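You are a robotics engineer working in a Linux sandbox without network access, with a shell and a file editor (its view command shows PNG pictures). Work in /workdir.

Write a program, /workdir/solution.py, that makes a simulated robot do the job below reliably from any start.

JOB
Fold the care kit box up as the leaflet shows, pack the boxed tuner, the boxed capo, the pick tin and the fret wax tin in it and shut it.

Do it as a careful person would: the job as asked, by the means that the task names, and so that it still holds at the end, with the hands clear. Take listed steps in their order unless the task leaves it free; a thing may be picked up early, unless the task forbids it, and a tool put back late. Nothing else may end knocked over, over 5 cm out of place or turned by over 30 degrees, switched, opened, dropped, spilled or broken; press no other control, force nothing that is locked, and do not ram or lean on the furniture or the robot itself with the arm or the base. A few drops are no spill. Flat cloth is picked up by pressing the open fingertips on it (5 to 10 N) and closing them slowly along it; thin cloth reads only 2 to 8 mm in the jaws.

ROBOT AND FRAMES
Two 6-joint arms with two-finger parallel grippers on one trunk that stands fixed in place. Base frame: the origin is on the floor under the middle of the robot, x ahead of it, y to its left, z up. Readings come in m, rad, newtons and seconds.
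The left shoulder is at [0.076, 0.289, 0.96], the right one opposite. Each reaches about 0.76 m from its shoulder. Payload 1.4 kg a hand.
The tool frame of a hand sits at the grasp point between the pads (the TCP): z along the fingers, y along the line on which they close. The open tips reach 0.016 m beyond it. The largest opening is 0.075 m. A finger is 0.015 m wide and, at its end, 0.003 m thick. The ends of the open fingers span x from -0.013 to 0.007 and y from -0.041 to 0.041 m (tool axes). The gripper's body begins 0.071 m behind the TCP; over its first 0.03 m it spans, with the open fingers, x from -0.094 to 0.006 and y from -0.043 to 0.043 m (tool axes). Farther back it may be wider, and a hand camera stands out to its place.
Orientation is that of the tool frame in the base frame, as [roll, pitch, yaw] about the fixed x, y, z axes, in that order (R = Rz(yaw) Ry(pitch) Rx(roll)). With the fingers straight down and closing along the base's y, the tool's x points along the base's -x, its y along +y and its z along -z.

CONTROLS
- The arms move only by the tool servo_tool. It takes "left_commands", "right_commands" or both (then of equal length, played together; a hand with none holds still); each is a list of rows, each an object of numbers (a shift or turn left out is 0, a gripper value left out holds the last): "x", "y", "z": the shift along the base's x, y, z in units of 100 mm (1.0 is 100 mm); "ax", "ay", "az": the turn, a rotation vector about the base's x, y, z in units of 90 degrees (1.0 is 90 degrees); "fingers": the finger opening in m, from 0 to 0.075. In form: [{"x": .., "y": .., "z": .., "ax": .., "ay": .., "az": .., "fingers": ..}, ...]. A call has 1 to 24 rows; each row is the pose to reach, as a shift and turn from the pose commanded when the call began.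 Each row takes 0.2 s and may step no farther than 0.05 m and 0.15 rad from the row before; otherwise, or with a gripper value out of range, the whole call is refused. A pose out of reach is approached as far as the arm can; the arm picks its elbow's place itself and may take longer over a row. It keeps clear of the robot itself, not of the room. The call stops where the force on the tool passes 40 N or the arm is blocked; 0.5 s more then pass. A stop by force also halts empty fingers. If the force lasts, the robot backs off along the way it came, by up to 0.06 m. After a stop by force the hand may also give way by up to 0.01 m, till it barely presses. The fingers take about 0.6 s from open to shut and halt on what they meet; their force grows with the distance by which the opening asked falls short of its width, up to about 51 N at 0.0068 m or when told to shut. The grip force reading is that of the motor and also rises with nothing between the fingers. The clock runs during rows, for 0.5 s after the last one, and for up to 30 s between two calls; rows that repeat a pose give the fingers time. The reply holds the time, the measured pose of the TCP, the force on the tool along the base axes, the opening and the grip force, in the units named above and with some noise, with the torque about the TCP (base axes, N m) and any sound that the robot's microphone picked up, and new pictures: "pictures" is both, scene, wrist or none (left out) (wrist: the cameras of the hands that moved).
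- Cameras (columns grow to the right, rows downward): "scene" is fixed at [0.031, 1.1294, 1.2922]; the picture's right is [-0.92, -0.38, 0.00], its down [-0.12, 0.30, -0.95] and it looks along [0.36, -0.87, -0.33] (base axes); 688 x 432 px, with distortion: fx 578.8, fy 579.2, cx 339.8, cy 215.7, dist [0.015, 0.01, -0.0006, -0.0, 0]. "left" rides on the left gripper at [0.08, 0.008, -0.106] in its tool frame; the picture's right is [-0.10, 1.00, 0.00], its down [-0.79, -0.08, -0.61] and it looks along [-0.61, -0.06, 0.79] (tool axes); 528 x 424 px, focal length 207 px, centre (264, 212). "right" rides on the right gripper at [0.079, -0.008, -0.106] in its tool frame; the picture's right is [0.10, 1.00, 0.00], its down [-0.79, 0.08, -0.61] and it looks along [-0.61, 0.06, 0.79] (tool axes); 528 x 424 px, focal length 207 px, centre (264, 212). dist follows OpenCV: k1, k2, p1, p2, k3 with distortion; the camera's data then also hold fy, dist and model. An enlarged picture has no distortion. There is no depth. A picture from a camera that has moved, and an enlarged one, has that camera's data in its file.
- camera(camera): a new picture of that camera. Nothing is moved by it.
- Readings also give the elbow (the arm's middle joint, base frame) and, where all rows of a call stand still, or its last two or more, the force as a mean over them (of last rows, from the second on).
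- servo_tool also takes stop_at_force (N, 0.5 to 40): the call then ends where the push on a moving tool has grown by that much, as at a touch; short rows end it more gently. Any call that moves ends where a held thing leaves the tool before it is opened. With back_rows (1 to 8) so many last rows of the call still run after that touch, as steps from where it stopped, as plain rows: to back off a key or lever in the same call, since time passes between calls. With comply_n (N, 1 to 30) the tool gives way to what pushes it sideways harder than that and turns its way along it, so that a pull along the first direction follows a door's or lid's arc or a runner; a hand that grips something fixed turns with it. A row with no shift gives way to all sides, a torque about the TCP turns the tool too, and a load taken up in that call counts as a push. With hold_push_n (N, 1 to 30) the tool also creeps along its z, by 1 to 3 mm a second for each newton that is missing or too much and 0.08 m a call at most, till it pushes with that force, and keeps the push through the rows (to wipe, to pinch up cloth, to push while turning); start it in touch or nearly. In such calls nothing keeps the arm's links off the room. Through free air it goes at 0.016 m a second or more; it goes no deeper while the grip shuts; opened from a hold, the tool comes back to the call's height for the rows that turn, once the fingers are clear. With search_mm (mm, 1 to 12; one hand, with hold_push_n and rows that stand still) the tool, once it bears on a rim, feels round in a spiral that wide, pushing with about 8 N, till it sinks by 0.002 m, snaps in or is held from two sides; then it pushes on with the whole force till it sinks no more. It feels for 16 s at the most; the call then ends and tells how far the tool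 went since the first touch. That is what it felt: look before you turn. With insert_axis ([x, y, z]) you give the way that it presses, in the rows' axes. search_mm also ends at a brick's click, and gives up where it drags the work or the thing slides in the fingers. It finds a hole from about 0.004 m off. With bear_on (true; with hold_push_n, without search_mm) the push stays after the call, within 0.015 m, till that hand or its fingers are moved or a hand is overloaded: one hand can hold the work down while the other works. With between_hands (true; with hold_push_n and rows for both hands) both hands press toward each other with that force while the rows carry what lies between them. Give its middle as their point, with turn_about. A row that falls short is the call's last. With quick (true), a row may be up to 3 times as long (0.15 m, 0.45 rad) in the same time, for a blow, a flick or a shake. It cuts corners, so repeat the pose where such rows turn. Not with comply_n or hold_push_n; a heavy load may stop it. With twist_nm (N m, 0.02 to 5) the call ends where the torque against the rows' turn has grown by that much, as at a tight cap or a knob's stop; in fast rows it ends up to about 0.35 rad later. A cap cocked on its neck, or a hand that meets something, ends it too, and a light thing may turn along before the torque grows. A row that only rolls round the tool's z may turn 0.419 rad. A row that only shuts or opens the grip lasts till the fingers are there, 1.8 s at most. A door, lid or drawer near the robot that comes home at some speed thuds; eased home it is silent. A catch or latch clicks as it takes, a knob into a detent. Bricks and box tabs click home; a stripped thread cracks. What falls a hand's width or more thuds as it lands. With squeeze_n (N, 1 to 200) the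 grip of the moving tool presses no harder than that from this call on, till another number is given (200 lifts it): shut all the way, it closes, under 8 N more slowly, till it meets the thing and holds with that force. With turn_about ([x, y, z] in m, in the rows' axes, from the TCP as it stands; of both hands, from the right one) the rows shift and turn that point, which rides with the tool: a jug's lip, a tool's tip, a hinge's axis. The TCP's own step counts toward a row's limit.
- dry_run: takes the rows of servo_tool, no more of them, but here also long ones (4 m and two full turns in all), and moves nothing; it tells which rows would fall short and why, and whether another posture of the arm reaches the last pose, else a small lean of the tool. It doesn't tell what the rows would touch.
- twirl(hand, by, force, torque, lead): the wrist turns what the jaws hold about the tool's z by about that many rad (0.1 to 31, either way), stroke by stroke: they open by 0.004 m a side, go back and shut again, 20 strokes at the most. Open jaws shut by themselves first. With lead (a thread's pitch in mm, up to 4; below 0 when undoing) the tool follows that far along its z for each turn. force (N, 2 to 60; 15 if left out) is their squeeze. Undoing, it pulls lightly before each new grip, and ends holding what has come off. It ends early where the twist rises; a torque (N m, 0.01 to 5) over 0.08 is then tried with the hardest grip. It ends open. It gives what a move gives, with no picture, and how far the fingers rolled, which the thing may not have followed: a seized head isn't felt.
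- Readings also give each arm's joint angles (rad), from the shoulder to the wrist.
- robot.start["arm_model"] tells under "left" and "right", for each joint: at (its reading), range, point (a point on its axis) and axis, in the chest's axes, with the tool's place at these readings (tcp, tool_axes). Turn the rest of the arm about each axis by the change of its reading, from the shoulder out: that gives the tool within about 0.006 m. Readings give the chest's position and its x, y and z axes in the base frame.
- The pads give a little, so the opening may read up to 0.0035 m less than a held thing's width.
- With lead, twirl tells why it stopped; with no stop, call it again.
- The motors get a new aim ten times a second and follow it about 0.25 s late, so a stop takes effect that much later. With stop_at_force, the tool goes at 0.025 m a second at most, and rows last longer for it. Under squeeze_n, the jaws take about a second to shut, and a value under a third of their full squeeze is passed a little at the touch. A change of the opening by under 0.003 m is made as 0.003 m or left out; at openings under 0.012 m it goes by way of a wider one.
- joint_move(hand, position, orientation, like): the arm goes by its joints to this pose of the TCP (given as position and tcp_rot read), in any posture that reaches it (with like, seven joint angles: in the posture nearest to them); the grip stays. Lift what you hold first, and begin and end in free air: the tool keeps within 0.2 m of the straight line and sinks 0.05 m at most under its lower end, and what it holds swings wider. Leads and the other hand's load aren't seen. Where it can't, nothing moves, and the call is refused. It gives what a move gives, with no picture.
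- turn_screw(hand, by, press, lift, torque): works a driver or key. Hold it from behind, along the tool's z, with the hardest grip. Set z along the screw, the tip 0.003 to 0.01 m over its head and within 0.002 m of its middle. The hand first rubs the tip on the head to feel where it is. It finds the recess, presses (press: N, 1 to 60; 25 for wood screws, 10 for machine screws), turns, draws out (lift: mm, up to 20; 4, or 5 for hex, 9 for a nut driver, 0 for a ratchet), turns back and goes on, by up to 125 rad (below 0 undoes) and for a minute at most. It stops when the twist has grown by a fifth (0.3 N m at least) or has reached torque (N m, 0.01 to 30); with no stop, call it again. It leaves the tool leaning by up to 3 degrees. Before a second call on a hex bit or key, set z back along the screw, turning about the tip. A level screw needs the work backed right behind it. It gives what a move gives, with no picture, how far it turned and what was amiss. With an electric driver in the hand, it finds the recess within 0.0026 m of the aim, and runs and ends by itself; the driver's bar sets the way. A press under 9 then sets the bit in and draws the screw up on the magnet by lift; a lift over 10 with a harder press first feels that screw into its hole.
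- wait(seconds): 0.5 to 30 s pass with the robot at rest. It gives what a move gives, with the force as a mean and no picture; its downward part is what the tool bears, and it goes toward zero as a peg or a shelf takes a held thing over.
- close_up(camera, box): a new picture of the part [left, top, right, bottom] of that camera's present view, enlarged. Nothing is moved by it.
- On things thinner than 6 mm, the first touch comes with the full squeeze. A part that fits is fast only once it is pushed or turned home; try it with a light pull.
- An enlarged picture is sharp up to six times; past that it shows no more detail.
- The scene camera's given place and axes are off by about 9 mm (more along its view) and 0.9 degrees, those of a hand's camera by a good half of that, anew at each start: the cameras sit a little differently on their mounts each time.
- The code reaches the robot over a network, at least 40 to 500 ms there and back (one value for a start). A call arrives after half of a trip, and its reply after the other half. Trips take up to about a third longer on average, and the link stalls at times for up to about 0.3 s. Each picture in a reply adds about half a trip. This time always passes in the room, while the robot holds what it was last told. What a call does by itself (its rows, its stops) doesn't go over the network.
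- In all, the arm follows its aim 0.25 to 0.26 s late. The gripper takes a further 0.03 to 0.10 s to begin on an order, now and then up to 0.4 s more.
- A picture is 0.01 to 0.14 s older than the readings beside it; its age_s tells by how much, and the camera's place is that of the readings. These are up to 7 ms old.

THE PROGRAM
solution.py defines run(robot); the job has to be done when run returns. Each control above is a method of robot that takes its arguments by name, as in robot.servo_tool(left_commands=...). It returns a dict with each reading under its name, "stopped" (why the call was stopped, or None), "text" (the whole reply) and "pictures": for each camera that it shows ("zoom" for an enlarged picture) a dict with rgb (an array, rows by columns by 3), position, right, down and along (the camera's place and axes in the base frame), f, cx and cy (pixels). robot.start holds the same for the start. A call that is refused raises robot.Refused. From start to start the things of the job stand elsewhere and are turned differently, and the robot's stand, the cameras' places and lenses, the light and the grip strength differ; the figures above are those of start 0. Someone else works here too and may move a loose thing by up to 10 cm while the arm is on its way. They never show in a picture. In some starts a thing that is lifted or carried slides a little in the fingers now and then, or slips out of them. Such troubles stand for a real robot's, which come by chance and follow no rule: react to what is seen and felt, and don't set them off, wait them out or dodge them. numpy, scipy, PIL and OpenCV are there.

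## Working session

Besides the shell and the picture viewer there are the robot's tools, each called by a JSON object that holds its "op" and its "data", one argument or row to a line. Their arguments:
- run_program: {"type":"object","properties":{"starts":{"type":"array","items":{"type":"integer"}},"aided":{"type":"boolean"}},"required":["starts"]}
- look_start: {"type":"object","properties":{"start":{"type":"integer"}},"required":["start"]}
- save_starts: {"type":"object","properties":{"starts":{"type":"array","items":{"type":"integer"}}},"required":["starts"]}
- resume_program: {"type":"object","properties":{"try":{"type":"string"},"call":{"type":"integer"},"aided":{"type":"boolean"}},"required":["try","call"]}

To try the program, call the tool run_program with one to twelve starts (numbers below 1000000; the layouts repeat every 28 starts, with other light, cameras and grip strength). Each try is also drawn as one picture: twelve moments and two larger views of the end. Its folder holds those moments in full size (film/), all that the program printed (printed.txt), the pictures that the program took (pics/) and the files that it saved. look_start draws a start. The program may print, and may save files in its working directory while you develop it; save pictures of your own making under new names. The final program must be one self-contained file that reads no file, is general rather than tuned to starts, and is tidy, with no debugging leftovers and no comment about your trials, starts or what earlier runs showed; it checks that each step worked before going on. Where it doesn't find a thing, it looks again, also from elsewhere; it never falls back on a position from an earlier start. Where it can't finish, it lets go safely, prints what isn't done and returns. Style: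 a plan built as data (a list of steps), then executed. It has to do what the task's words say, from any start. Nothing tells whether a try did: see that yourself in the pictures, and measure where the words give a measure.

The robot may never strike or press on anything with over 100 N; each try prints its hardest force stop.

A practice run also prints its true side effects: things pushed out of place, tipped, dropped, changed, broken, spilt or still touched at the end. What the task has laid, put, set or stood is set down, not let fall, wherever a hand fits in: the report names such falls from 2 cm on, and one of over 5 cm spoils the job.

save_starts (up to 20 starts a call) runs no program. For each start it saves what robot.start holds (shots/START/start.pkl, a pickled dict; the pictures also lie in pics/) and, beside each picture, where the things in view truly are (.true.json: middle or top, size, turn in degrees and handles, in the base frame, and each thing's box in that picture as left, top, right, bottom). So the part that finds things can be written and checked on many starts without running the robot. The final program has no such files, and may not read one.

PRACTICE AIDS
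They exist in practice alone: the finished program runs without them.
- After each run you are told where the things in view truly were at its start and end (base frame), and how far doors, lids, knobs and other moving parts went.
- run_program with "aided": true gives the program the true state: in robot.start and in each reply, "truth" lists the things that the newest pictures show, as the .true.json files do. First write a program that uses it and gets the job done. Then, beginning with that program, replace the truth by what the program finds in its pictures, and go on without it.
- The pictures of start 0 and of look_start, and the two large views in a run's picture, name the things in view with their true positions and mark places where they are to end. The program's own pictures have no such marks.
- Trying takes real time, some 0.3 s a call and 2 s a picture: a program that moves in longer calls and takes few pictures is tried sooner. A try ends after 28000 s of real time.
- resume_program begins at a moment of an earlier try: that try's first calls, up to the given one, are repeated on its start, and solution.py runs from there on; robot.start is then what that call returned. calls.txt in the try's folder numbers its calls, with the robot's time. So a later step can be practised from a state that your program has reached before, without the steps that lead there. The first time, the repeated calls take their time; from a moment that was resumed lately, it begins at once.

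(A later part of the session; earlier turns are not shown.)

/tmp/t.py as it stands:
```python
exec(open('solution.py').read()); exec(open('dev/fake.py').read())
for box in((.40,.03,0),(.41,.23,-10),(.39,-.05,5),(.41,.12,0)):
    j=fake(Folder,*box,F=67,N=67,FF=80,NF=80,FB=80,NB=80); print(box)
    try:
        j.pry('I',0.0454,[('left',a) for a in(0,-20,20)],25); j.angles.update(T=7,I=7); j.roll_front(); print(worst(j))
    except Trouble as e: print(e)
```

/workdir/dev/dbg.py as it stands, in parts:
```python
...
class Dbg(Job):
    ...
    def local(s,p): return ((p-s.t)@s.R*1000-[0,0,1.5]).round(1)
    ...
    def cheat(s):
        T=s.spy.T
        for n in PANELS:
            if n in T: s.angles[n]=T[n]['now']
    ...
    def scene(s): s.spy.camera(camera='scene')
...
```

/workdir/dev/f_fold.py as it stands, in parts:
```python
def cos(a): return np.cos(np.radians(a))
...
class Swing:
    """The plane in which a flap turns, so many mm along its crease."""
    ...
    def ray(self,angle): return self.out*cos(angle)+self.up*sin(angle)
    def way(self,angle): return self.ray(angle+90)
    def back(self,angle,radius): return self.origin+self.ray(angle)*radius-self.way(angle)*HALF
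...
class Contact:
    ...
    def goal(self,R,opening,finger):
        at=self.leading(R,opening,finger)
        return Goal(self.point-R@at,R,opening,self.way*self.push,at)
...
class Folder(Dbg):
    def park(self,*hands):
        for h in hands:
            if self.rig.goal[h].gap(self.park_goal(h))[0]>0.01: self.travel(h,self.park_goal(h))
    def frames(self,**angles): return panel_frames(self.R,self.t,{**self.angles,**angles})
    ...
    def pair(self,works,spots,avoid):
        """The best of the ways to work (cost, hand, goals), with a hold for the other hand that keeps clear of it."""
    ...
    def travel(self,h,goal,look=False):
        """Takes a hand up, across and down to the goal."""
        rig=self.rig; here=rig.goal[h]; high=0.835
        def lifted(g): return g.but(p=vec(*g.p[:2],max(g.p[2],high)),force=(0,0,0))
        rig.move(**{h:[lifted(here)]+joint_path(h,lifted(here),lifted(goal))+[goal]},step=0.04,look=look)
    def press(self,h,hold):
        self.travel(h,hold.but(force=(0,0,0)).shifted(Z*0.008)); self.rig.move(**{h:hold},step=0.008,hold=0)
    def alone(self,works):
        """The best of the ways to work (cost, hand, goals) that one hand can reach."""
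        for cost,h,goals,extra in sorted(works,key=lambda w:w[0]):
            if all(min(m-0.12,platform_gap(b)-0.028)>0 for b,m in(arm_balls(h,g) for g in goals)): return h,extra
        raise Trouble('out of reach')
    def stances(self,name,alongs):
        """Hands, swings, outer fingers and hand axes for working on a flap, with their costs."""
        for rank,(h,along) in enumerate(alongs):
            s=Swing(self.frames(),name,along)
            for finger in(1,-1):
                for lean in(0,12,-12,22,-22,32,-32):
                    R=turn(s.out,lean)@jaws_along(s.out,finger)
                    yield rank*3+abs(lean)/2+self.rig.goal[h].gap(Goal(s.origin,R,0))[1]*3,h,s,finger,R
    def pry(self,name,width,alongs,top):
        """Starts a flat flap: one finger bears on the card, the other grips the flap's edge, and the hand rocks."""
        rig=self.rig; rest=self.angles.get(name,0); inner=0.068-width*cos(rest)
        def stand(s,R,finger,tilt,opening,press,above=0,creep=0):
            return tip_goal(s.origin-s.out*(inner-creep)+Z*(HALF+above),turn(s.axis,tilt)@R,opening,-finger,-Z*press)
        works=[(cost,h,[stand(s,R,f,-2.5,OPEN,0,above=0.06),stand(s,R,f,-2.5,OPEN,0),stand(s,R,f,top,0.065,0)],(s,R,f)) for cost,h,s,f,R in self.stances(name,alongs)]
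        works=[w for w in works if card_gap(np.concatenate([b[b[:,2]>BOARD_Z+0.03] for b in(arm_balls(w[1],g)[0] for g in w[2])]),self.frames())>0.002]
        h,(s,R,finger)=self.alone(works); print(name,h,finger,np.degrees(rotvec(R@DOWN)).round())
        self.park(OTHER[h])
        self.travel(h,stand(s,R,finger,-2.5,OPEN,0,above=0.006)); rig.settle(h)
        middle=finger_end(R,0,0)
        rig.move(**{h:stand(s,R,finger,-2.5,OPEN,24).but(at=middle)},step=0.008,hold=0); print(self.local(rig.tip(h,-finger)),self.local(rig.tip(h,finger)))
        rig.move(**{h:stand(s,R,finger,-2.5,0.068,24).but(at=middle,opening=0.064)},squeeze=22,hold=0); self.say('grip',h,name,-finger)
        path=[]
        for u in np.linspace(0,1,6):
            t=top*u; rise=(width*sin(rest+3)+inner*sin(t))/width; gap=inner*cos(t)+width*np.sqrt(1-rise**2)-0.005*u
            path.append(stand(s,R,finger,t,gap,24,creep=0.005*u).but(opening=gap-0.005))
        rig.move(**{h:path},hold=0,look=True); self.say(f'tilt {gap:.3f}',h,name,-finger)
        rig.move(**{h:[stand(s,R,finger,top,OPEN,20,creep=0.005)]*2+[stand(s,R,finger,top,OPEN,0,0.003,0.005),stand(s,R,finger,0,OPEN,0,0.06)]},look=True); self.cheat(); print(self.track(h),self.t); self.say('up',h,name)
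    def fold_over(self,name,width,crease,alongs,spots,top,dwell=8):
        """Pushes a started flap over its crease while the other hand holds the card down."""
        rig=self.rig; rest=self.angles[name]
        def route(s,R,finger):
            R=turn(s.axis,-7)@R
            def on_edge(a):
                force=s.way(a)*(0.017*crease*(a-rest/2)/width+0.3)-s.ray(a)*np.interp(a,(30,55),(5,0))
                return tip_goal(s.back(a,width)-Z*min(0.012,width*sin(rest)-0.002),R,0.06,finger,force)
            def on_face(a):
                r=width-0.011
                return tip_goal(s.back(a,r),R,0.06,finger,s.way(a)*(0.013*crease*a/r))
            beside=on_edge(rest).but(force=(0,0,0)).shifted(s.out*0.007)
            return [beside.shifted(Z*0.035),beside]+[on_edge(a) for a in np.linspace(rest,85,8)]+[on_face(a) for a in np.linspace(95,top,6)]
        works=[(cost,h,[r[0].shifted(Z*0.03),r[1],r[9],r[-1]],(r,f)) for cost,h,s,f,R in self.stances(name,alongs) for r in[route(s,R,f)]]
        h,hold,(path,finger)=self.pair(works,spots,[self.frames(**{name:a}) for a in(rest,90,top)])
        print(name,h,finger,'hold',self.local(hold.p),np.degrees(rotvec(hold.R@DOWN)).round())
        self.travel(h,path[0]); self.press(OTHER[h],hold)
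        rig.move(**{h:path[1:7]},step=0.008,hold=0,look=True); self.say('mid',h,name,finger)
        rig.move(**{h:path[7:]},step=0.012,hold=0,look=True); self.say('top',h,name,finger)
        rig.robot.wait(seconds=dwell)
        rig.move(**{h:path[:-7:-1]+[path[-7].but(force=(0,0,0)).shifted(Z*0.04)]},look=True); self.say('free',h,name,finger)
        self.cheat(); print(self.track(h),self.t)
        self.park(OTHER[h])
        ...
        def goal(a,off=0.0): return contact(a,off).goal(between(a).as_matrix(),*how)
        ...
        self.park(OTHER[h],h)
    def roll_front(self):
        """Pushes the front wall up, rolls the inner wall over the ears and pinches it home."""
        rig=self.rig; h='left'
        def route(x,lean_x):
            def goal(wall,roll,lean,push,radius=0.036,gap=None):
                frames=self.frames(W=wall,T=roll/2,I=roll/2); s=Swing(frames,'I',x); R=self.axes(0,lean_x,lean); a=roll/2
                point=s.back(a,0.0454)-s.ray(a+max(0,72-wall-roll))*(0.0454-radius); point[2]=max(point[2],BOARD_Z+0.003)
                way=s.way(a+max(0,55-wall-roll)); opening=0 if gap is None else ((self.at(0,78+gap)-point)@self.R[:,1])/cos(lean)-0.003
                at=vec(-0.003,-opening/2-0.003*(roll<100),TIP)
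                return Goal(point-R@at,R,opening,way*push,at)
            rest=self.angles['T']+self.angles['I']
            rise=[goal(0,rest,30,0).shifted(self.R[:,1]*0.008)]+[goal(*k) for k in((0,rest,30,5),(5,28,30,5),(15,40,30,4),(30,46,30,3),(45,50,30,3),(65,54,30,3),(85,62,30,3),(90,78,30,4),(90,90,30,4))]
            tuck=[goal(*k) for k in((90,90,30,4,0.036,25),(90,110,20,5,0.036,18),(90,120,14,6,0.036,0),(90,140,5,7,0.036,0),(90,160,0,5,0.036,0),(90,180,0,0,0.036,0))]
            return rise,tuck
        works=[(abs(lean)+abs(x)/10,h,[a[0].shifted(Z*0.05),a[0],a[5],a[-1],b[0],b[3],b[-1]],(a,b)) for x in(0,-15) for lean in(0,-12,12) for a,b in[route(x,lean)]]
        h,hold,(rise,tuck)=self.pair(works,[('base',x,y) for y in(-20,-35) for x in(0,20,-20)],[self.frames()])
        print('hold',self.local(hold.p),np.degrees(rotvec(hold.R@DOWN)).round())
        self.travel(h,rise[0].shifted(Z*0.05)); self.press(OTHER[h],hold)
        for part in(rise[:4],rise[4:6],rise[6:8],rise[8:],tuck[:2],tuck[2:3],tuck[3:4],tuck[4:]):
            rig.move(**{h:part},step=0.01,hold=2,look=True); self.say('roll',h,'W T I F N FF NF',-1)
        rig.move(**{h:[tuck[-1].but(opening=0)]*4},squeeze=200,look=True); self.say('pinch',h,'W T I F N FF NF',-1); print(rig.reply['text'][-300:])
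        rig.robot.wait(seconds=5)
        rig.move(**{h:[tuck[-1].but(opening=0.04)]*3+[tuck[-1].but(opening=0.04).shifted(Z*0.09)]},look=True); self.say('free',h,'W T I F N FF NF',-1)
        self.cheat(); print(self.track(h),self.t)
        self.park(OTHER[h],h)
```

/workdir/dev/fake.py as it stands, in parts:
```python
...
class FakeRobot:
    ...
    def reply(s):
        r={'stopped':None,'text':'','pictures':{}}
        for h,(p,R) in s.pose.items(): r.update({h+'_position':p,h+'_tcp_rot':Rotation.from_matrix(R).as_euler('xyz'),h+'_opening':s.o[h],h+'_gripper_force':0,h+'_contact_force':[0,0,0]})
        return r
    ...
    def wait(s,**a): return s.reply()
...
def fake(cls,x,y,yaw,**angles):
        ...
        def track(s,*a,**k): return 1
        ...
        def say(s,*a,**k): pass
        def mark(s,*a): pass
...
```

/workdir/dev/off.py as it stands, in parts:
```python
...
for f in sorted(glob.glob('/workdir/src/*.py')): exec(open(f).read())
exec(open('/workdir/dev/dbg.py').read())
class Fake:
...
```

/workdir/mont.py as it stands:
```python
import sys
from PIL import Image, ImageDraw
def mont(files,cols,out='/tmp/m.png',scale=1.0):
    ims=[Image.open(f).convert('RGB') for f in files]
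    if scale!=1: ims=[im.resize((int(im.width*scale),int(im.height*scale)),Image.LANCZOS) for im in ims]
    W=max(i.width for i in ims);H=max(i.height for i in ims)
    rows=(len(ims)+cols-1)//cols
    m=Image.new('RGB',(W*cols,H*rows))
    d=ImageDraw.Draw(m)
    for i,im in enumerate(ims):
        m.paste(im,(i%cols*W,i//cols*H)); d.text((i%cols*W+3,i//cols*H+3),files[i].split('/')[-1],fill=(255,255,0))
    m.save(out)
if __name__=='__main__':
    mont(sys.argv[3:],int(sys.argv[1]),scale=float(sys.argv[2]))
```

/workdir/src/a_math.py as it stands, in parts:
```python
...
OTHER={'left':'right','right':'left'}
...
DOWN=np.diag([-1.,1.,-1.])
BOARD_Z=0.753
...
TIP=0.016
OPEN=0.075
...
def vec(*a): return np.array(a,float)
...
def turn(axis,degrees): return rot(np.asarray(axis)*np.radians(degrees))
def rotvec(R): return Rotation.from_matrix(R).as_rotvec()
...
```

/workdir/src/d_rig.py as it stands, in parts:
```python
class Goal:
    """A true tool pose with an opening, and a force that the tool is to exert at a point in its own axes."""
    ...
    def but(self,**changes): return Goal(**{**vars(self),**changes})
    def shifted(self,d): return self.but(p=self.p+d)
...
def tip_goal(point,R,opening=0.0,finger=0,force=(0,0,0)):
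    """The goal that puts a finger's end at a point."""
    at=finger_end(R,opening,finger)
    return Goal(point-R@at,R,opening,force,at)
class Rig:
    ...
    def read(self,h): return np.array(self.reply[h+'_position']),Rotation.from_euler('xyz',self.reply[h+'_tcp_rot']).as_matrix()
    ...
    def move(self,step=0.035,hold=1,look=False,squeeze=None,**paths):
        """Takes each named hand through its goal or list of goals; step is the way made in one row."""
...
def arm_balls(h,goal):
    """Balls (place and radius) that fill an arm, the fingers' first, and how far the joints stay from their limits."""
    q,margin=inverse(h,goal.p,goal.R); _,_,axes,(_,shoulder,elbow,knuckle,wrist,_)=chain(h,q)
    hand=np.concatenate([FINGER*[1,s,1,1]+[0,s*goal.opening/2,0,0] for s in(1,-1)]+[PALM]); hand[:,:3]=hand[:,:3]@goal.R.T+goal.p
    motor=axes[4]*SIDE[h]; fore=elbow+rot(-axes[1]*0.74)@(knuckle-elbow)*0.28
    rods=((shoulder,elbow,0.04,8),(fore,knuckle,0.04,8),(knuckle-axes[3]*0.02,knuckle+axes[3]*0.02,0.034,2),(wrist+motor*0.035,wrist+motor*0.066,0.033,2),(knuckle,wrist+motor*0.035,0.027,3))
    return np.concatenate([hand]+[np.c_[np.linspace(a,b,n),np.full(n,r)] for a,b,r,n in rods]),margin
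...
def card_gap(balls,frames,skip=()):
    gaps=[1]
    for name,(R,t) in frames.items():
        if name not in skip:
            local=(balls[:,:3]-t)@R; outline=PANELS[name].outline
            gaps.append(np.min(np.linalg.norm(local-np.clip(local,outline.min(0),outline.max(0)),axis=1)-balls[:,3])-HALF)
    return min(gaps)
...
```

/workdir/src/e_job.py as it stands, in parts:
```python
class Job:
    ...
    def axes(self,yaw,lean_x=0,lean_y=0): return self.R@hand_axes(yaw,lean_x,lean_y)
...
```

```bash
cd /workdir && python3 - <<'P'
s=open('dev/f_fold.py').read()
s=s.replace("""[goal(0,rest,30,0).shifted(self.R[:,1]*0.008)]+[goal(*k) for k in((0,rest,30,5),(5,28,30,5),(15,40,30,4),(30,46,30,3),(45,50,30,3),""","""[goal(0,0,40,0).shifted(self.R[:,1]*d) for d in(0.012,-0.012)]+[goal(*k) for k in((5,28,40,6),(15,40,40,5),(30,46,38,4),(45,50,34,3),""")
s=s.replace("""rest=self.angles.get(name,0); inner=0.068-width*cos(rest)""","""rest=self.angles.get(name,0)+self.angles.get('T',0)*(name=='I'); inner=0.068-width*cos(rest)""")
s=s.replace("self.frames())>0.002]","self.frames())>-0.006]")
s=s.replace("for part in(rise[:4],rise[4:6],","for part in(rise[:2],rise[2:4],rise[4:6],")
s=s.replace("; print(rig.reply['text'][-300:])","; print({k:v for k,v in rig.reply.items() if 'sound' in k or 'hear' in k})")
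open('dev/f_fold.py','w').write(s)
P
cat > dev/e30.py <<'P'
def run(robot):
    j=Folder(robot); rig=j.rig
    if j.stage=='NB':
        for top in(22,36): j.pry('I',0.0454,[('left',a) for a in(0,-20,20)],top); j.say('pried',None,'W T I')
        j.mark('Ip')
    j.roll_front(); j.mark('front')
    j.scene(); j.say('end',None,'F N FF NF FB NB')
P
./mk e30 043 NB; python3 /tmp/t.py | grep -v '^1 \[' | head -5
```

```text
(0.4, 0.03, 0)
I left 1 [0. 0. 0.]
[-20.4 116.  -15.6] [-20.1 191.  -16.2]
hold [ -1.5 -28.2  14.2] [ 30. -20.  -0.]
{}resume 043_start10 call 102
```

{"op": "resume_program", "data": {
  "try": "043_start10",
  "call": 102,
  "aided": true
}}

```text
start 10: the program crashed; ended at 351 s after 24 calls; force stops 1, the hardest at 42 N; side effects: care box is still touched; care box inner is still touched; picture: runs/045_start10/film.png
truly, at the start (base frame, m): care kit box middle [0.423, 0.015, 0.754], turned -178.0 degrees; boxed tuner middle [0.451, 0.339, 0.764], turned 111.0 degrees; care kit box inside top [0.423, 0.014, 0.756], turned -178.0 degrees; boxed capo middle [0.307, 0.292, 0.762], turned -53.0 degrees; pick tin middle [0.38, -0.401, 0.761], turned 11.0 degrees; fret wax tin middle [0.298, -0.387, 0.762], turned -26.0 degrees; care kit box right front ear middle [0.309, 0.114, 0.754], turned to -0.0 degrees (shut 90.0, open 0.0); care kit box right lid wing middle [0.329, -0.187, 0.754], turned to 0.0 degrees (shut 90.0, open 0.0); care kit box lid middle [0.429, -0.181, 0.754], turned to 0.0 degrees (shut 90.0, open 0.0); care kit box right back ear middle [0.316, -0.088, 0.754], turned to 0.0 degrees (shut 90.0, open 0.0); care kit box wall top middle [0.419, 0.143, 0.754], turned to -0.0 degrees (shut 90.0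, open 0.0); care kit box inner wall middle [0.418, 0.17, 0.754], turned to 0.0 degrees (shut 90.0, open 0.0); care kit box front wall middle [0.42, 0.116, 0.754], turned to -0.0 degrees (shut 90.0, open 0.0); care kit box back wall middle [0.426, -0.085, 0.754], turned to -0.0 degrees (shut 90.0, open 0.0); care kit box lid flap middle [0.432, -0.272, 0.754], turned to 0.0 degrees (shut 90.0, open 0.0); care kit box right side middle [0.313, 0.012, 0.754], turned to 0.0 degrees (shut 90.0, open 0.0)
truly, at the end (base frame, m): care kit box middle [0.415, 0.028, 0.754], turned -174.0 degrees; boxed tuner middle [0.451, 0.339, 0.764], turned 111.0 degrees; care kit box inside top [0.416, 0.027, 0.756], turned -174.0 degrees; boxed capo middle [0.307, 0.292, 0.762], turned -53.0 degrees; pick tin middle [0.379, -0.401, 0.761], turned 11.0 degrees; care kit box inner wall middle [0.409, 0.085, 0.801], turned to 18.7 degrees (shut 90.0, open 0.0); care kit box wall top middle [0.406, 0.112, 0.802], turned to 89.8 degrees (shut 90.0, open 0.0); packing board middle [0.425, -0.031, 0.746], turned -88.0 degrees; care kit box front wall middle [0.406, 0.11, 0.778], turned to 76.8 degrees (shut 90.0, open 0.0); care kit box right front ear middle [0.35, 0.083, 0.777], turned to 112.6 degrees (shut 90.0, open 0.0); care kit box right back ear middle [0.365, -0.054, 0.777], turned to 82.8 degrees (shut 90.0, open 0.0); care kit box back wall middle [0.426, -0.072, 0.754], turned to 0.1 degrees (shut 90.0, open 0.0); care kit box left back ear middle [0.483, -0.039, 0.778], turned to 87.2 degrees (shut 90.0, open 0.0); care kit box left front ear middle [0.464, 0.107, 0.778], turned to 90.9 degrees (shut 90.0, open 0.0); care kit box right side middle [0.33, 0.019, 0.779], turned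 to 92.1 degrees (shut 90.0, open 0.0); care kit box left side middle [0.501, 0.038, 0.779], turned to 90.3 degrees (shut 90.0, open 0.0)
truly, parts that move: care kit box right front ear turns from 90 (shut) to 0 (open) degrees: -0 at the start, -0 to 120.2 on the way, 112.6 at the end; care kit box right lid wing turns from 90 (shut) to 0 (open) degrees: 0 at the start, 0 to 0 on the way, 0 at the end; care kit box lid turns from 90 (shut) to 0 (open) degrees: 0 at the start, 0 to 0 on the way, 0 at the end; care kit box right back ear turns from 90 (shut) to 0 (open) degrees: 0 at the start, 0 to 83.1 on the way, 82.8 at the end; care kit box wall top turns from 90 (shut) to 0 (open) degrees: -0 at the start, -0 to 89.8 on the way, 89.8 at the end; care kit box inner wall turns from 90 (shut) to 0 (open) degrees: 0 at the start, 0 to 21.4 on the way, 18.7 at the end; care kit box front wall turns from 90 (shut) to 0 (open) degrees: -0 at the start, -0.1 to 95.8 on the way, 76.8 at the end; care kit box back wall turns from 90 (shut) to 0 (open) degrees: -0 at the start, -0 to 0.2 on the way, 0.1 at the end
.]
[-21.7 112.5  -2.1] [-21.6 187.3  -4.7]
106 grip: tip[-21.4 114.   -2.3] F[ 0  2 24] o66 g13 I=0 box(400,36,0)
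107 tilt 0.060: tip[-23.  116.5   0.3] F[ 0  2 24] o60 g7 I=17 box(400,35,0)
0.8416666666666667 [0.3908 0.0398 0.7545]
108 up: tip[-18.2 145.7  59.1] F[ 4 -1  0] o75 g0 I=1 box(400,35,0)
108 pried: W=-0 T=2 I=1 box(400,35,0)
I left 1 [0. 0. 1.]
[ -1.7 111.7  -2.1] [ -1.6 186.6  -4.6]
112 grip: tip[ -1.4 112.8  -2.2] F[ 1  3 25] o68 g2 I=1 box(400,37,0)
113 tilt 0.055: tip[ -2.8 111.2   0.4] F[-5  1 26] o49 g0 I=4 box(414,27,6)
0.8524590163934426 [0.4046 0.0315 0.7545]
114 up: tip[  1.  158.9  57.2] F[ 5 -1 -1] o74 g0 I=4 box(414,27,6)
114 pried: W=-0 T=4 I=4 box(414,27,6)
hold [ -1.5 -28.2  14.2] [ 31. -18.   6.]
118 roll: tip[ -4.3 175.4  -4.2] F[ 1 12  7] o0 g0 W=-0 T=3 I=4 F=80 N=70 FF=? NF=84 box(415,27,6)
119 roll: tip[ -3.2 154.5  42.3] F[-1  4  0] o0 g0 W=13 T=21 I=20 F=80 N=70 FF=? NF=84 box(415,27,6)
120 roll: tip[ -2.5 110.   74.7] F[ 0  3 -1] o0 g0 W=51 T=22 I=18 F=? N=70 FF=82 NF=84 box(415,27,6)
121 roll: tip[-4.4 52.8 72.1] F[-5  4  3] o0 g0 W=94 T=21 I=16 F=? N=70 FF=112 NF=103 box(415,28,6)
122 roll: tip[-3.6 40.  56.3] F[-1  3 10] o0 g0 W=96 T=49 I=21 F=? N=76 FF=121 NF=120 box(415,28,6)
123 roll: tip[ 0.3  7.2 74.1] F[ 0 -2 28] o59 g0 W=77 T=90 I=19 F=? N=92 FF=100 NF=113 box(415,28,6)
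124 roll: tip[-1.3 21.2 54.6] F[ 1  0 27] o39 g0 W=77 T=90 I=19 F=? N=92 FF=98 NF=113 box(415,28,6)
125 roll: tip[-1.9 30.1 45.4] F[ 0 -4 33] o28 g0 W=77 T=90 I=19 F=? N=92 FF=96 NF=113 box(415,28,6)
Traceback (most recent call last):
  File "solution.py", line 696, in run
    j.roll_front(); j.mark('front')
    ~~~~~~~~~~~~^^
  File "solution.py", line 685, in roll_front
    rig.move(**{h:part},step=0.01,hold=2,look=True); self.say('roll',h,'W T I F N FF NF',-1)
    ~~~~~~~~^^^^^^^^^^^^^^^^^^^^^^^^^^^^^^^^^^^^^^^
  File "solution.py", line 326, in move
    return self.play(rows,hold,look,squeeze)
           ~~~~~~~~~^^^^^^^^^^^^^^^^^^^^^^^^
  File "solution.py", line 353, in play
    raise Trouble(self.reply['stopped'] or 'an arm fell short of its path')
<run_path>.Trouble: stopped in row 5 (left hand): the force on the tool passed its limit at 42 N (the readings are from after the stop); the commanded pose is now the measured one
```

```bash
cd /workdir && python3 - <<'P'
s=open('dev/f_fold.py').read()
s=s.replace("def pry(self,name,width,alongs,top):","def pry(self,name,width,inner,alongs,top):")
s=s.replace("rest=self.angles.get(name,0)+self.angles.get('T',0)*(name=='I'); inner=0.068-width*cos(rest)","rest=self.angles.get(name,0); span=inner+width*cos(rest); wide=min(OPEN,span+0.007)")
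i=s.index("    def pry"); j=s.index("    def fold_over")
b=s[i:j].replace("-2.5,OPEN","-2.5,wide").replace("top,0.065,0","top,span,0").replace("-2.5,0.068,24).but(at=middle,opening=0.064)},squeeze=22,hold=0)","-2.5,span,24).but(at=middle,opening=span-0.005)},squeeze=22,hold=3)")
s=s[:i]+b+s[j:]
i=s.index("    def roll_front")
s=s[:i]+'''    def set_upright(self,name):
        """Closes the jaws over a side wall, which stands it up straight."""
        rig=self.rig
        def stand(s,R,opening,out=0.0): return tip_goal(s.origin+s.out*out+Z*0.012,turn(s.axis,3)@R,opening)
        works=[(cost,h,[stand(s,R,0.05).shifted(Z*0.06),stand(s,R,0.05)],(s,R)) for cost,h,s,f,R in self.stances(name,[('left',15),('right',-15)])]
        works=[w for w in works if card_gap(arm_balls(w[1],w[2][1])[0],self.frames(),[name])>0.003]
        h,(s,R)=self.alone(works); self.park(OTHER[h]); self.travel(h,stand(s,R,0.05,0.01).shifted(Z*0.05))
        rig.move(**{h:stand(s,R,0.05,0.01)},step=0.02,hold=0); rig.move(**{h:[stand(s,R,0.03)]+[stand(s,R,0.004)]*2},hold=3,look=True); self.say('pinch',h,name)
        rig.robot.wait(seconds=8)
        rig.move(**{h:[stand(s,R,0.04)]*3+[stand(s,R,0.04).shifted(Z*0.08)]},look=True); self.say('free',h,name); self.cheat(); print(self.track(h),self.t)
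    def roll_front(self):
        """Pushes the front wall up, rolls the inner wall over the ears and pinches it home."""
        rig=self.rig; h='left'
        def route(x,lean_x):
            def goal(wall,top,inner,lean,push,opening=0.0):
                s=Swing(self.frames(W=wall,T=top,I=inner),'I',x); R=self.axes(0,lean_x,lean); slope=wall+top+inner
                point=s.back(inner,0.0454)-s.ray(inner+max(0,72-slope))*0.01; point[2]=max(point[2],BOARD_Z+0.003)
                if opening is None: opening=(self.at(0,78)-point)@self.R[:,1]/cos(lean)
                at=vec(-0.003,-opening/2-0.003*(slope<190),TIP)
                return Goal(point-R@at,R,opening,s.way(inner+max(0,55-slope))*push,at)
            rise=[goal(0,0,0,40,0).shifted(self.R[:,1]*d) for d in(0.012,-0.008)]+[goal(*k) for k in((5,14,14,40,5),(15,20,20,40,4),(30,20,20,38,3),(48,20,20,34,3))]
            over=[goal(*k) for k in((60,22,20,30,3,0.03),(75,25,20,30,3,0.06),(85,40,20,30,3,0.06),(85,60,20,28,4,0.06),(85,80,20,24,5,0.056))]
            tuck=[goal(*k,None) for k in((88,88,20,20,6),(90,88,35,12,7),(90,88,52,4,7),(90,88,70,0,5),(90,90,88,0,0))]
            return rise,over,tuck
        works=[(abs(lean)+abs(x)/10,h,[a[0].shifted(Z*0.05),a[0],a[-1],b[1],b[-1],c[2],c[-1]],(a,b,c)) for x in(0,-15) for lean in(0,-12,12) for a,b,c in[route(x,lean)]]
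        h,hold,(rise,over,tuck)=self.pair(works,[('base',x,y) for y in(-20,-35) for x in(0,20,-20)],[self.frames()])
        print('hold',self.local(hold.p),np.degrees(rotvec(hold.R@DOWN)).round())
        self.travel(h,rise[0].shifted(Z*0.05)); self.press(OTHER[h],hold)
        for part in(rise[:2],rise[2:],over[:3],over[3:],tuck[:1],tuck[1:2],tuck[2:3],tuck[3:]):
            rig.move(**{h:part},step=0.01,hold=2,look=True); self.say('roll',h,'W T I F N FF NF',-1)
        rig.move(**{h:[tuck[-1].but(opening=0)]*4},squeeze=200,look=True); self.say('pinch',h,'W T I F N FF NF',-1)
        rig.robot.wait(seconds=5)
        rig.move(**{h:[tuck[-1].but(opening=0.04)]*3+[tuck[-1].but(opening=0.04).shifted(Z*0.09)]},look=True); self.say('free',h,'W T I F N FF NF',-1)
        self.cheat(); print(self.track(h),self.t)
        self.park(OTHER[h],h)
'''
open('dev/f_fold.py','w').write(s)
s=open('dev/dbg.py').read()
s=s.replace("            return r\n","            for key in r:\n                if key not in s.start and key not in('stopped','text','pictures','truth') and 'joints allow' not in key: print('  >>',key,str(r[key])[:150])\n            return r\n")
open('dev/dbg.py','w').write(s)
P
cat > dev/e30.py <<'P'
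def run(robot):
    j=Folder(robot); rig=j.rig
    if j.stage=='NB':
        j.set_upright('F'); j.set_upright('N'); j.mark('upright')
    if j.stage in('NB','upright'):
        j.pry('I',0.0454,0.007,[('left',a) for a in(0,-20,20)],28); j.say('pried',None,'W T I')
        j.mark('Ip')
    j.roll_front(); j.mark('front')
    j.scene(); j.say('end',None,'F N FF NF FB NB')
P
./mk e30 043 NB; sed -i "s/j.pry('I',0.0454,/j.set_upright('F'); j.set_upright('N'); j.pry('I',0.0454,0.007,/" /tmp/t.py; python3 /tmp/t.py | grep -v '^1 \[' | head -25
```

```text
(0.4, 0.03, 0)
I left 1 [0. 0. 0.]
[ -0.7 131.3 -16.5] [ -0.5 190.7 -17. ]
hold [ -1.5 -28.2  14.2] [ 30. -20.  -0.]
[47. 52.]
(0.41, 0.23, -10)
I left 1 [  0.   0. -10.]
[ -0.4 122.  -17.2] [ -0.1 181.3 -20.6]
hold [ -1.5 -28.2  14.2] [ 28. -23. -10.]
[48. 52.]
(0.39, -0.05, 5)
I left 1 [0. 0. 5.]
[ -0.1 135.5 -18.4] [  0.1 194.9 -17.8]
hold [ -1.5 -28.2  14.2] [ 31. -19.   5.]
[48. 52.]
(0.41, 0.12, 0)
I left 1 [0. 0. 0.]
[ -0.6 128.  -15.3] [ -0.4 187.3 -16.8]
hold [ -1.5 -28.2  14.2] [ 30. -20.  -0.]
[47. 52.]resume 043_start10 call 102
```

{"op": "resume_program", "data": {
  "try": "043_start10",
  "call": 102,
  "aided": true
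}}

```text
start 10: the program ran to its end; ended at 398 s after 33 calls; force stops 0; side effects: none; picture: runs/046_start10/film.png
truly, at the start (base frame, m): care kit box middle [0.423, 0.015, 0.754], turned -178.0 degrees; boxed tuner middle [0.451, 0.339, 0.764], turned 111.0 degrees; care kit box inside top [0.423, 0.014, 0.756], turned -178.0 degrees; boxed capo middle [0.307, 0.292, 0.762], turned -53.0 degrees; pick tin middle [0.38, -0.401, 0.761], turned 11.0 degrees; fret wax tin middle [0.298, -0.387, 0.762], turned -26.0 degrees; care kit box right front ear middle [0.309, 0.114, 0.754], turned to -0.0 degrees (shut 90.0, open 0.0); care kit box right lid wing middle [0.329, -0.187, 0.754], turned to 0.0 degrees (shut 90.0, open 0.0); care kit box lid middle [0.429, -0.181, 0.754], turned to 0.0 degrees (shut 90.0, open 0.0); care kit box right back ear middle [0.316, -0.088, 0.754], turned to 0.0 degrees (shut 90.0, open 0.0); care kit box wall top middle [0.419, 0.143, 0.754], turned to -0.0 degrees (shut 90.0, open 0.0); care kit box inner wall middle [0.418, 0.17, 0.754], turned to 0.0 degrees (shut 90.0, open 0.0); care kit box front wall middle [0.42, 0.116, 0.754], turned to -0.0 degrees (shut 90.0, open 0.0); care kit box back wall middle [0.426, -0.085, 0.754], turned to -0.0 degrees (shut 90.0, open 0.0); care kit box lid flap middle [0.432, -0.272, 0.754], turned to 0.0 degrees (shut 90.0, open 0.0); care kit box right side middle [0.313, 0.012, 0.754], turned to 0.0 degrees (shut 90.0, open 0.0)
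truly, at the end (base frame, m): care kit box middle [0.402, 0.037, 0.754], turned 180.0 degrees; boxed tuner middle [0.451, 0.339, 0.764], turned 111.0 degrees; care kit box inside top [0.402, 0.035, 0.756], turned 180.0 degrees; boxed capo middle [0.307, 0.292, 0.762], turned -53.0 degrees; pick tin middle [0.38, -0.401, 0.761], turned 11.0 degrees; fret wax tin middle [0.298, -0.386, 0.762], turned -26.0 degrees; care kit box lid flap middle [0.401, -0.251, 0.755], turned to 0.1 degrees (shut 90.0, open 0.0); care kit box inner wall middle [0.403, 0.191, 0.758], turned to 7.9 degrees (shut 90.0, open 0.0); care kit box wall top middle [0.403, 0.165, 0.755], turned to 0.8 degrees (shut 90.0, open 0.0); care kit box right lid wing middle [0.301, -0.162, 0.755], turned to 0.2 degrees (shut 90.0, open 0.0); care kit box lid middle [0.401, -0.16, 0.755], turned to -0.1 degrees (shut 90.0, open 0.0); care kit box front wall middle [0.403, 0.137, 0.755], turned to 0.0 degrees (shut 90.0, open 0.0); care kit box right front ear middle [0.339, 0.113, 0.784], turned to 83.9 degrees (shut 90.0, open 0.0); care kit box left lid wing middle [0.502, -0.163, 0.755], turned to 0.2 degrees (shut 90.0, open 0.0); care kit box left front ear middle [0.465, 0.115, 0.783], turned to 79.4 degrees (shut 90.0, open 0.0); teal t-shirt middle [0.608, -0.681, 0.772], its own corners (two of the hem, then the upper outer ends) [[0.529, -0.685, 0.741], [0.601, -0.677, 0.741], [0.657, -0.779, 0.741], [0.553, -0.604, 0.741]], the middle of its top edge [0.692, -0.703, 0.745], 20% lying open
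truly, parts that move: care kit box right front ear turns from 90 (shut) to 0 (open) degrees: -0 at the start, -0 to 84.1 on the way, 83.9 at the end; care kit box right lid wing turns from 90 (shut) to 0 (open) degrees: 0 at the start, 0 to 0.2 on the way, 0.2 at the end; care kit box lid turns from 90 (shut) to 0 (open) degrees: 0 at the start, -0.1 to 0 on the way, -0.1 at the end; care kit box right back ear turns from 90 (shut) to 0 (open) degrees: 0 at the start, 0 to 83.1 on the way, 82.8 at the end; care kit box wall top turns from 90 (shut) to 0 (open) degrees: -0 at the start, -2.1 to 1.3 on the way, 0.8 at the end; care kit box inner wall turns from 90 (shut) to 0 (open) degrees: 0 at the start, 0 to 8 on the way, 7.9 at the end; care kit box front wall turns from 90 (shut) to 0 (open) degrees: -0 at the start, -0.6 to 0.2 on the way, 0 at the end; care kit box back wall turns from 90 (shut) to 0 (open) degrees: -0 at the start, -0.1 to 0.2 on the way, 0.2 at the end
105 pinch: tip[85.6 16.5  8.4] F[ 6 -5  0] o4 g1 F=90 box(398,36,-1)
107 free: tip[85.4 16.5 85.8] F[ 0  1 -2] o40 g0 F=80 box(398,36,-1)
0.7 [0.3938 0.0379 0.7545]
110 pinch: tip[-85.8  14.4  10.5] F[ 2 -4  2] o4 g1 N=89 box(402,36,-1)
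112 free: tip[-86.2  16.   88.3] F[ 0  0 -2] o40 g0 N=78 box(402,36,-1)
0.9274193548387096 [0.3912 0.0408 0.7545]
I left 1 [ 0. 12.  0.]
[-17.2 125.9  -2.2] [-17.2 185.6  -4.3]
116 grip: tip[-18.8 130.   -1.9] F[ 2  4 22] o50 g14 I=1 box(402,37,-1)
117 tilt 0.046: tip[-20.8 134.1   1. ] F[-1  2 20] o41 g0 I=4 box(402,37,-1)
0.8846153846153846 [0.3917 0.0417 0.7545]
118 up: tip[-23.4 164.5  58.4] F[ 5 -1 -2] o74 g0 I=5 box(401,37,-1)
118 pried: W=-0 T=-1 I=5 box(401,37,-1)
hold [ -1.5 -28.2  14.2] [ 30. -20.  -0.]
122 roll: tip[ -3.5 177.   -4. ] F[ 2 11  6] o0 g44 W=0 T=-2 I=4 F=79 N=77 FF=? NF=84 box(402,38,-1)
123 roll: tip[ -1.8 110.9  77.8] F[ 1  0 -2] o0 g44 W=-0 T=1 I=8 F=? N=77 FF=80 NF=84 box(402,38,-1)
124 roll: tip[-2.5 51.1 72. ] F[0 0 1] o60 g0 W=-0 T=1 I=8 F=? N=77 FF=80 NF=84 box(402,38,-1)
125 roll: tip[-2.1 49.8 38.4] F[1 0 0] o56 g0 W=-0 T=1 I=8 F=? N=77 FF=80 NF=84 box(402,39,-1)
126 roll: tip[-2.7 48.1 30.9] F[-2  2  2] o44 g0 W=-0 T=1 I=8 F=? N=77 FF=80 NF=84 box(403,39,-1)
127 roll: tip[-2.  56.7 20.7] F[-5  2  2] o40 g0 W=-0 T=1 I=8 F=? N=77 FF=80 NF=84 box(403,39,-1)
128 roll: tip[-2.6 66.1 15.3] F[-5  2  1] o32 g0 W=-0 T=1 I=8 F=? N=77 FF=80 NF=84 box(403,39,-1)
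129 roll: tip[-0.7 68.9 12.3] F[-2  1  0] o11 g0 W=-0 T=1 I=8 F=? N=77 FF=80 NF=84 box(403,39,-1)
130 pinch: tip[-1.3 73.2 12.8] F[-2  0  1] o0 g44 W=-0 T=1 I=8 F=? N=77 FF=80 NF=84 box(403,39,-1)
132 free: tip[-0.8 53.3 96.6] F[ 1  0 -2] o40 g0 W=-0 T=1 I=? F=79 N=77 FF=79 NF=84 box(404,40,0)
0.839622641509434 [0.3928 0.0452 0.7545]
  >> taken 
135 end: F=? N=? FF=79 NF=84 FB=? NB=? box(402,37,0)
```

```bash
cd /workdir && python3 - <<'P'
s=open('dev/f_fold.py').read()
s=s.replace("yield rank*3+abs(lean)/2+","yield rank*2+abs(lean)+")
s=s.replace("self.frames())>-0.006]","self.frames())>-0.009]")
open('dev/f_fold.py','w').write(s)
P
cat > dev/e30.py <<'P'
def run(robot):
    j=Folder(robot); rig=j.rig
    if j.stage=='upright':
        for top in(24,34,38):
            j.pry('I',0.0454,0.02,[('left',a) for a in(-22,22)],top); j.say('pried',None,'W T I')
            if j.angles['T']+j.angles['I']>13: break
        j.mark('Ip')
    j.roll_front(); j.mark('front')
    j.scene(); j.say('end',None,'F N FF NF FB NB')
P
./mk e30 046 upright; cat > /tmp/t.py <<'P'
exec(open('solution.py').read()); exec(open('dev/fake.py').read())
j=fake(Folder,.4,.03,0,F=79,N=78,FF=80,NF=84,FB=80,NB=80)
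for top in(24,34,38): j.pry('I',0.0454,0.02,[('left',a) for a in(-22,22)],top)
P
python3 /tmp/t.py
```

```text
I left 1 [0. 0. 0.]
[-22.3 118.6 -15.4] [-22.1 191.  -15.9]
1 [0.4    0.03   0.7545]
I left 1 [0. 0. 0.]
[-22.3 118.6 -15.4] [-22.1 191.  -15.9]
1 [0.4    0.03   0.7545]
I left 1 [0. 0. 0.]
[-22.3 118.6 -15.4] [-22.1 191.  -15.9]
1 [0.4    0.03   0.7545]resume 046_start10 call 112
```

{"op": "resume_program", "data": {
  "try": "046_start10",
  "call": 112,
  "aided": true
}}

```text
start 10: the program crashed; ended at 400 s after 29 calls; force stops 1, the hardest at 41 N; side effects: care box is still touched; care box front is still touched; care box inner is still touched; picture: runs/047_start10/film.png
truly, at the start (base frame, m): care kit box middle [0.423, 0.015, 0.754], turned -178.0 degrees; boxed tuner middle [0.451, 0.339, 0.764], turned 111.0 degrees; care kit box inside top [0.423, 0.014, 0.756], turned -178.0 degrees; boxed capo middle [0.307, 0.292, 0.762], turned -53.0 degrees; pick tin middle [0.38, -0.401, 0.761], turned 11.0 degrees; fret wax tin middle [0.298, -0.387, 0.762], turned -26.0 degrees; care kit box right front ear middle [0.309, 0.114, 0.754], turned to -0.0 degrees (shut 90.0, open 0.0); care kit box right lid wing middle [0.329, -0.187, 0.754], turned to 0.0 degrees (shut 90.0, open 0.0); care kit box lid middle [0.429, -0.181, 0.754], turned to 0.0 degrees (shut 90.0, open 0.0); care kit box right back ear middle [0.316, -0.088, 0.754], turned to 0.0 degrees (shut 90.0, open 0.0); care kit box wall top middle [0.419, 0.143, 0.754], turned to -0.0 degrees (shut 90.0, open 0.0); care kit box inner wall middle [0.418, 0.17, 0.754], turned to 0.0 degrees (shut 90.0, open 0.0); care kit box front wall middle [0.42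, 0.116, 0.754], turned to -0.0 degrees (shut 90.0, open 0.0); care kit box back wall middle [0.426, -0.085, 0.754], turned to -0.0 degrees (shut 90.0, open 0.0); care kit box lid flap middle [0.432, -0.272, 0.754], turned to 0.0 degrees (shut 90.0, open 0.0); care kit box right side middle [0.313, 0.012, 0.754], turned to 0.0 degrees (shut 90.0, open 0.0)
truly, at the end (base frame, m): care kit box middle [0.389, 0.026, 0.754], turned 174.0 degrees; boxed tuner middle [0.451, 0.339, 0.764], turned 111.0 degrees; care kit box inside top [0.388, 0.024, 0.756], turned 174.0 degrees; boxed capo middle [0.307, 0.292, 0.762], turned -53.0 degrees; pick tin middle [0.379, -0.401, 0.761], turned 11.0 degrees; care kit box inner wall middle [0.394, 0.074, 0.806], turned to 74.4 degrees (shut 90.0, open 0.0); care kit box wall top middle [0.397, 0.099, 0.806], turned to 19.3 degrees (shut 90.0, open 0.0); care kit box front wall middle [0.397, 0.101, 0.779], turned to 92.6 degrees (shut 90.0, open 0.0); packing board middle [0.425, -0.031, 0.746], turned -88.0 degrees; care kit box right front ear middle [0.333, 0.097, 0.783], turned to 106.2 degrees (shut 90.0, open 0.0); care kit box back wall middle [0.377, -0.074, 0.754], turned to 0.1 degrees (shut 90.0, open 0.0); care kit box right back ear middle [0.317, -0.043, 0.782], turned to 82.4 degrees (shut 90.0, open 0.0); care kit box left back ear middle [0.444, -0.055, 0.782], turned to 86.8 degrees (shut 90.0, open 0.0); care kit box left front ear middle [0.458, 0.084, 0.783], turned to 106.4 degrees (shut 90.0, open 0.0); care kit box right side middle [0.299, 0.036, 0.778], turned to 80.6 degrees (shut 90.0, open 0.0); care kit box left side middle [0.479, 0.016, 0.778], turned to 80.6 degrees (shut 90.0, open 0.0)
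truly, parts that move: care kit box right front ear turns from 90 (shut) to 0 (open) degrees: -0 at the start, -0 to 108 on the way, 106.2 at the end; care kit box right lid wing turns from 90 (shut) to 0 (open) degrees: 0 at the start, 0 to 0 on the way, 0 at the end; care kit box lid turns from 90 (shut) to 0 (open) degrees: 0 at the start, 0 to 0 on the way, 0 at the end; care kit box right back ear turns from 90 (shut) to 0 (open) degrees: 0 at the start, 0 to 83.1 on the way, 82.4 at the end; care kit box wall top turns from 90 (shut) to 0 (open) degrees: -0 at the start, -0 to 31.4 on the way, 19.3 at the end; care kit box inner wall turns from 90 (shut) to 0 (open) degrees: 0 at the start, -0.6 to 74.4 on the way, 74.4 at the end; care kit box front wall turns from 90 (shut) to 0 (open) degrees: -0 at the start, -0.2 to 94.1 on the way, 92.6 at the end; care kit box back wall turns from 90 (shut) to 0 (open) degrees: -0 at the start, -0.1 to 0.2 on the way, 0.1 at the end
8.2  14.2] [ 29. -21.  -6.]
  >> left_mean force [1.49, 2.77, 0.8]
  >> right_mean force [-6.09, -8.28, 33.71]
134 roll: tip[ -2.6 171.9  -3.6] F[-3  0  2] o0 g45 W=-0 T=5 I=9 F=80 N=78 FF=? NF=84 box(388,25,-7)
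  >> left_mean force [0.39, 2.64, -2.51]
  >> right_mean force [-5.45, -7.93, 32.57]
135 roll: tip[ -1.8 113.2  74.4] F[ 0  2 -2] o0 g44 W=50 T=18 I=22 F=74 N=78 FF=? NF=84 box(388,26,-6)
  >> left_mean force [-1.21, 2.15, 4.35]
  >> right_mean force [-5.03, -7.42, 31.98]
136 roll: tip[-3.7 50.  75.3] F[0 2 4] o60 g0 W=93 T=19 I=23 F=? N=77 FF=99 NF=101 box(388,26,-6)
  >> left_mean force [-1.43, 5.61, 14.6]
  >> right_mean force [-4.93, -7.01, 31.82]
137 roll: tip[-3.9 37.2 56.9] F[-2  5 14] o58 g2 W=94 T=31 I=44 F=? N=77 FF=108 NF=108 box(388,26,-6)
  >> left_mean force [1.76, 10.2, 25.83]
  >> right_mean force [-4.53, -7.46, 32.01]
138 roll: tip[-3.7 37.1 52.8] F[ 3  8 25] o44 g1 W=94 T=27 I=56 F=? N=78 FF=108 NF=108 box(389,26,-6)
  >> left_mean force [1.3, 6.88, 29.87]
  >> right_mean force [-4.95, -7.28, 30.84]
139 roll: tip[-6.5 38.9 46.4] F[ 2  5 29] o40 g1 W=94 T=26 I=62 F=? N=79 FF=108 NF=108 box(389,26,-6)
  >> left_mean force [-0.38, 4.17, 37.69]
  >> right_mean force [-4.32, -6.62, 30.58]
140 roll: tip[-5.8 39.9 45.1] F[ 0  3 38] o35 g15 W=93 T=20 I=72 F=? N=80 FF=107 NF=107 box(389,26,-6)
  >> stops so far 1, the hardest at 41 N
  >> stopped in row 2 (left hand) the force on the tool passed its limit at 41 N (the readings are from after the stop); the commanded pose is now the measured one
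Traceback (most recent call last):
  File "solution.py", line 710, in run
    j.roll_front(); j.mark('front')
    ~~~~~~~~~~~~^^
  File "solution.py", line 697, in roll_front
    rig.move(**{h:part},step=0.01,hold=2,look=True); self.say('roll',h,'W T I F N FF NF',-1)
    ~~~~~~~~^^^^^^^^^^^^^^^^^^^^^^^^^^^^^^^^^^^^^^^
  File "solution.py", line 326, in move
    return self.play(rows,hold,look,squeeze)
           ~~~~~~~~~^^^^^^^^^^^^^^^^^^^^^^^^
  File "solution.py", line 353, in play
    raise Trouble(self.reply['stopped'] or 'an arm fell short of its path')
<run_path>.Trouble: stopped in row 2 (left hand): the force on the tool passed its limit at 41 N (the readings are from after the stop); the commanded pose is now the measured one
```

```bash
cd /workdir && head -n 26 runs/047_start10/printed.txt | grep -v '>>'; python3 - <<'P'
s=open('dev/dbg.py').read()
s=s.replace("and 'joints allow' not in key:","and not any(w in key for w in('joints allow','mean force','taken','stop')):")
open('dev/dbg.py','w').write(s)
P
ls runs/047_start10/pics/*png | tail -n 8; python3 mont.py 3 0.9 $(ls runs/047_start10/pics/*png | tail -n 6)
```

```text
I left 1 [ 0.  0. -0.]
[-23.7 114.3  -1.7] [-23.5 186.7  -4.2]
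116 grip: tip[-24.2 115.8  -1.6] F[ 0  4 23] o64 g20 I=0 box(402,37,-1)
117 tilt 0.057: tip[-25.2 122.1   0.3] F[ 0  2 20] o53 g4 I=15 box(402,35,-1)
0.8166666666666667 [0.3928 0.0395 0.7545]
118 up: tip[-25.2 153.4  58.2] F[ 4 -1  0] o75 g0 I=-1 box(402,35,-1)
118 pried: W=-0 T=2 I=-1 box(402,35,-1)
I left 1 [ 0.  0. -0.]
[-24.4 114.   -1.6] [-24.2 185.7  -4.2]
122 grip: tip[-24.2 114.5  -2.1] F[ 1  4 25] o66 g17 I=-0 box(402,37,-1)
123 tilt 0.055: tip[-23.5 120.3   1.2] F[ 3  0 21] o54 g3 I=19 box(399,34,-2)
0.8508771929824561 [0.3889 0.0347 0.7545]
124 up: tip[-24.7 155.9  59.1] F[ 5 -1 -1] o75 g0 I=3 box(397,30,-3)
124 pried: W=-0 T=4 I=3 box(397,30,-3)
I left 1 [ 0.  0. -2.]
[-24.7 114.3  -2.6] [-24.7 185.9  -5.1]
128 grip: tip[-25.3 116.   -2.8] F[ 4  3 24] o64 g20 I=3 box(397,32,-3)
129 tilt 0.053: tip[-22.9 123.    2.4] F[ 5  3 23] o49 g1 I=30 box(392,27,-5)
0.8378378378378378 [0.3801 0.0294 0.7545]
130 up: tip[-23.7 155.   56.8] F[ 4 -2 -2] o74 g0 I=9 box(387,24,-7)
runs/047_start10/pics/178_left.png
runs/047_start10/pics/179_left.png
runs/047_start10/pics/180_left.png
runs/047_start10/pics/181_left.png
runs/047_start10/pics/182_left.png
runs/047_start10/pics/183_left.png
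runs/047_start10/pics/184_left.png
runs/047_start10/pics/185_left.png
```

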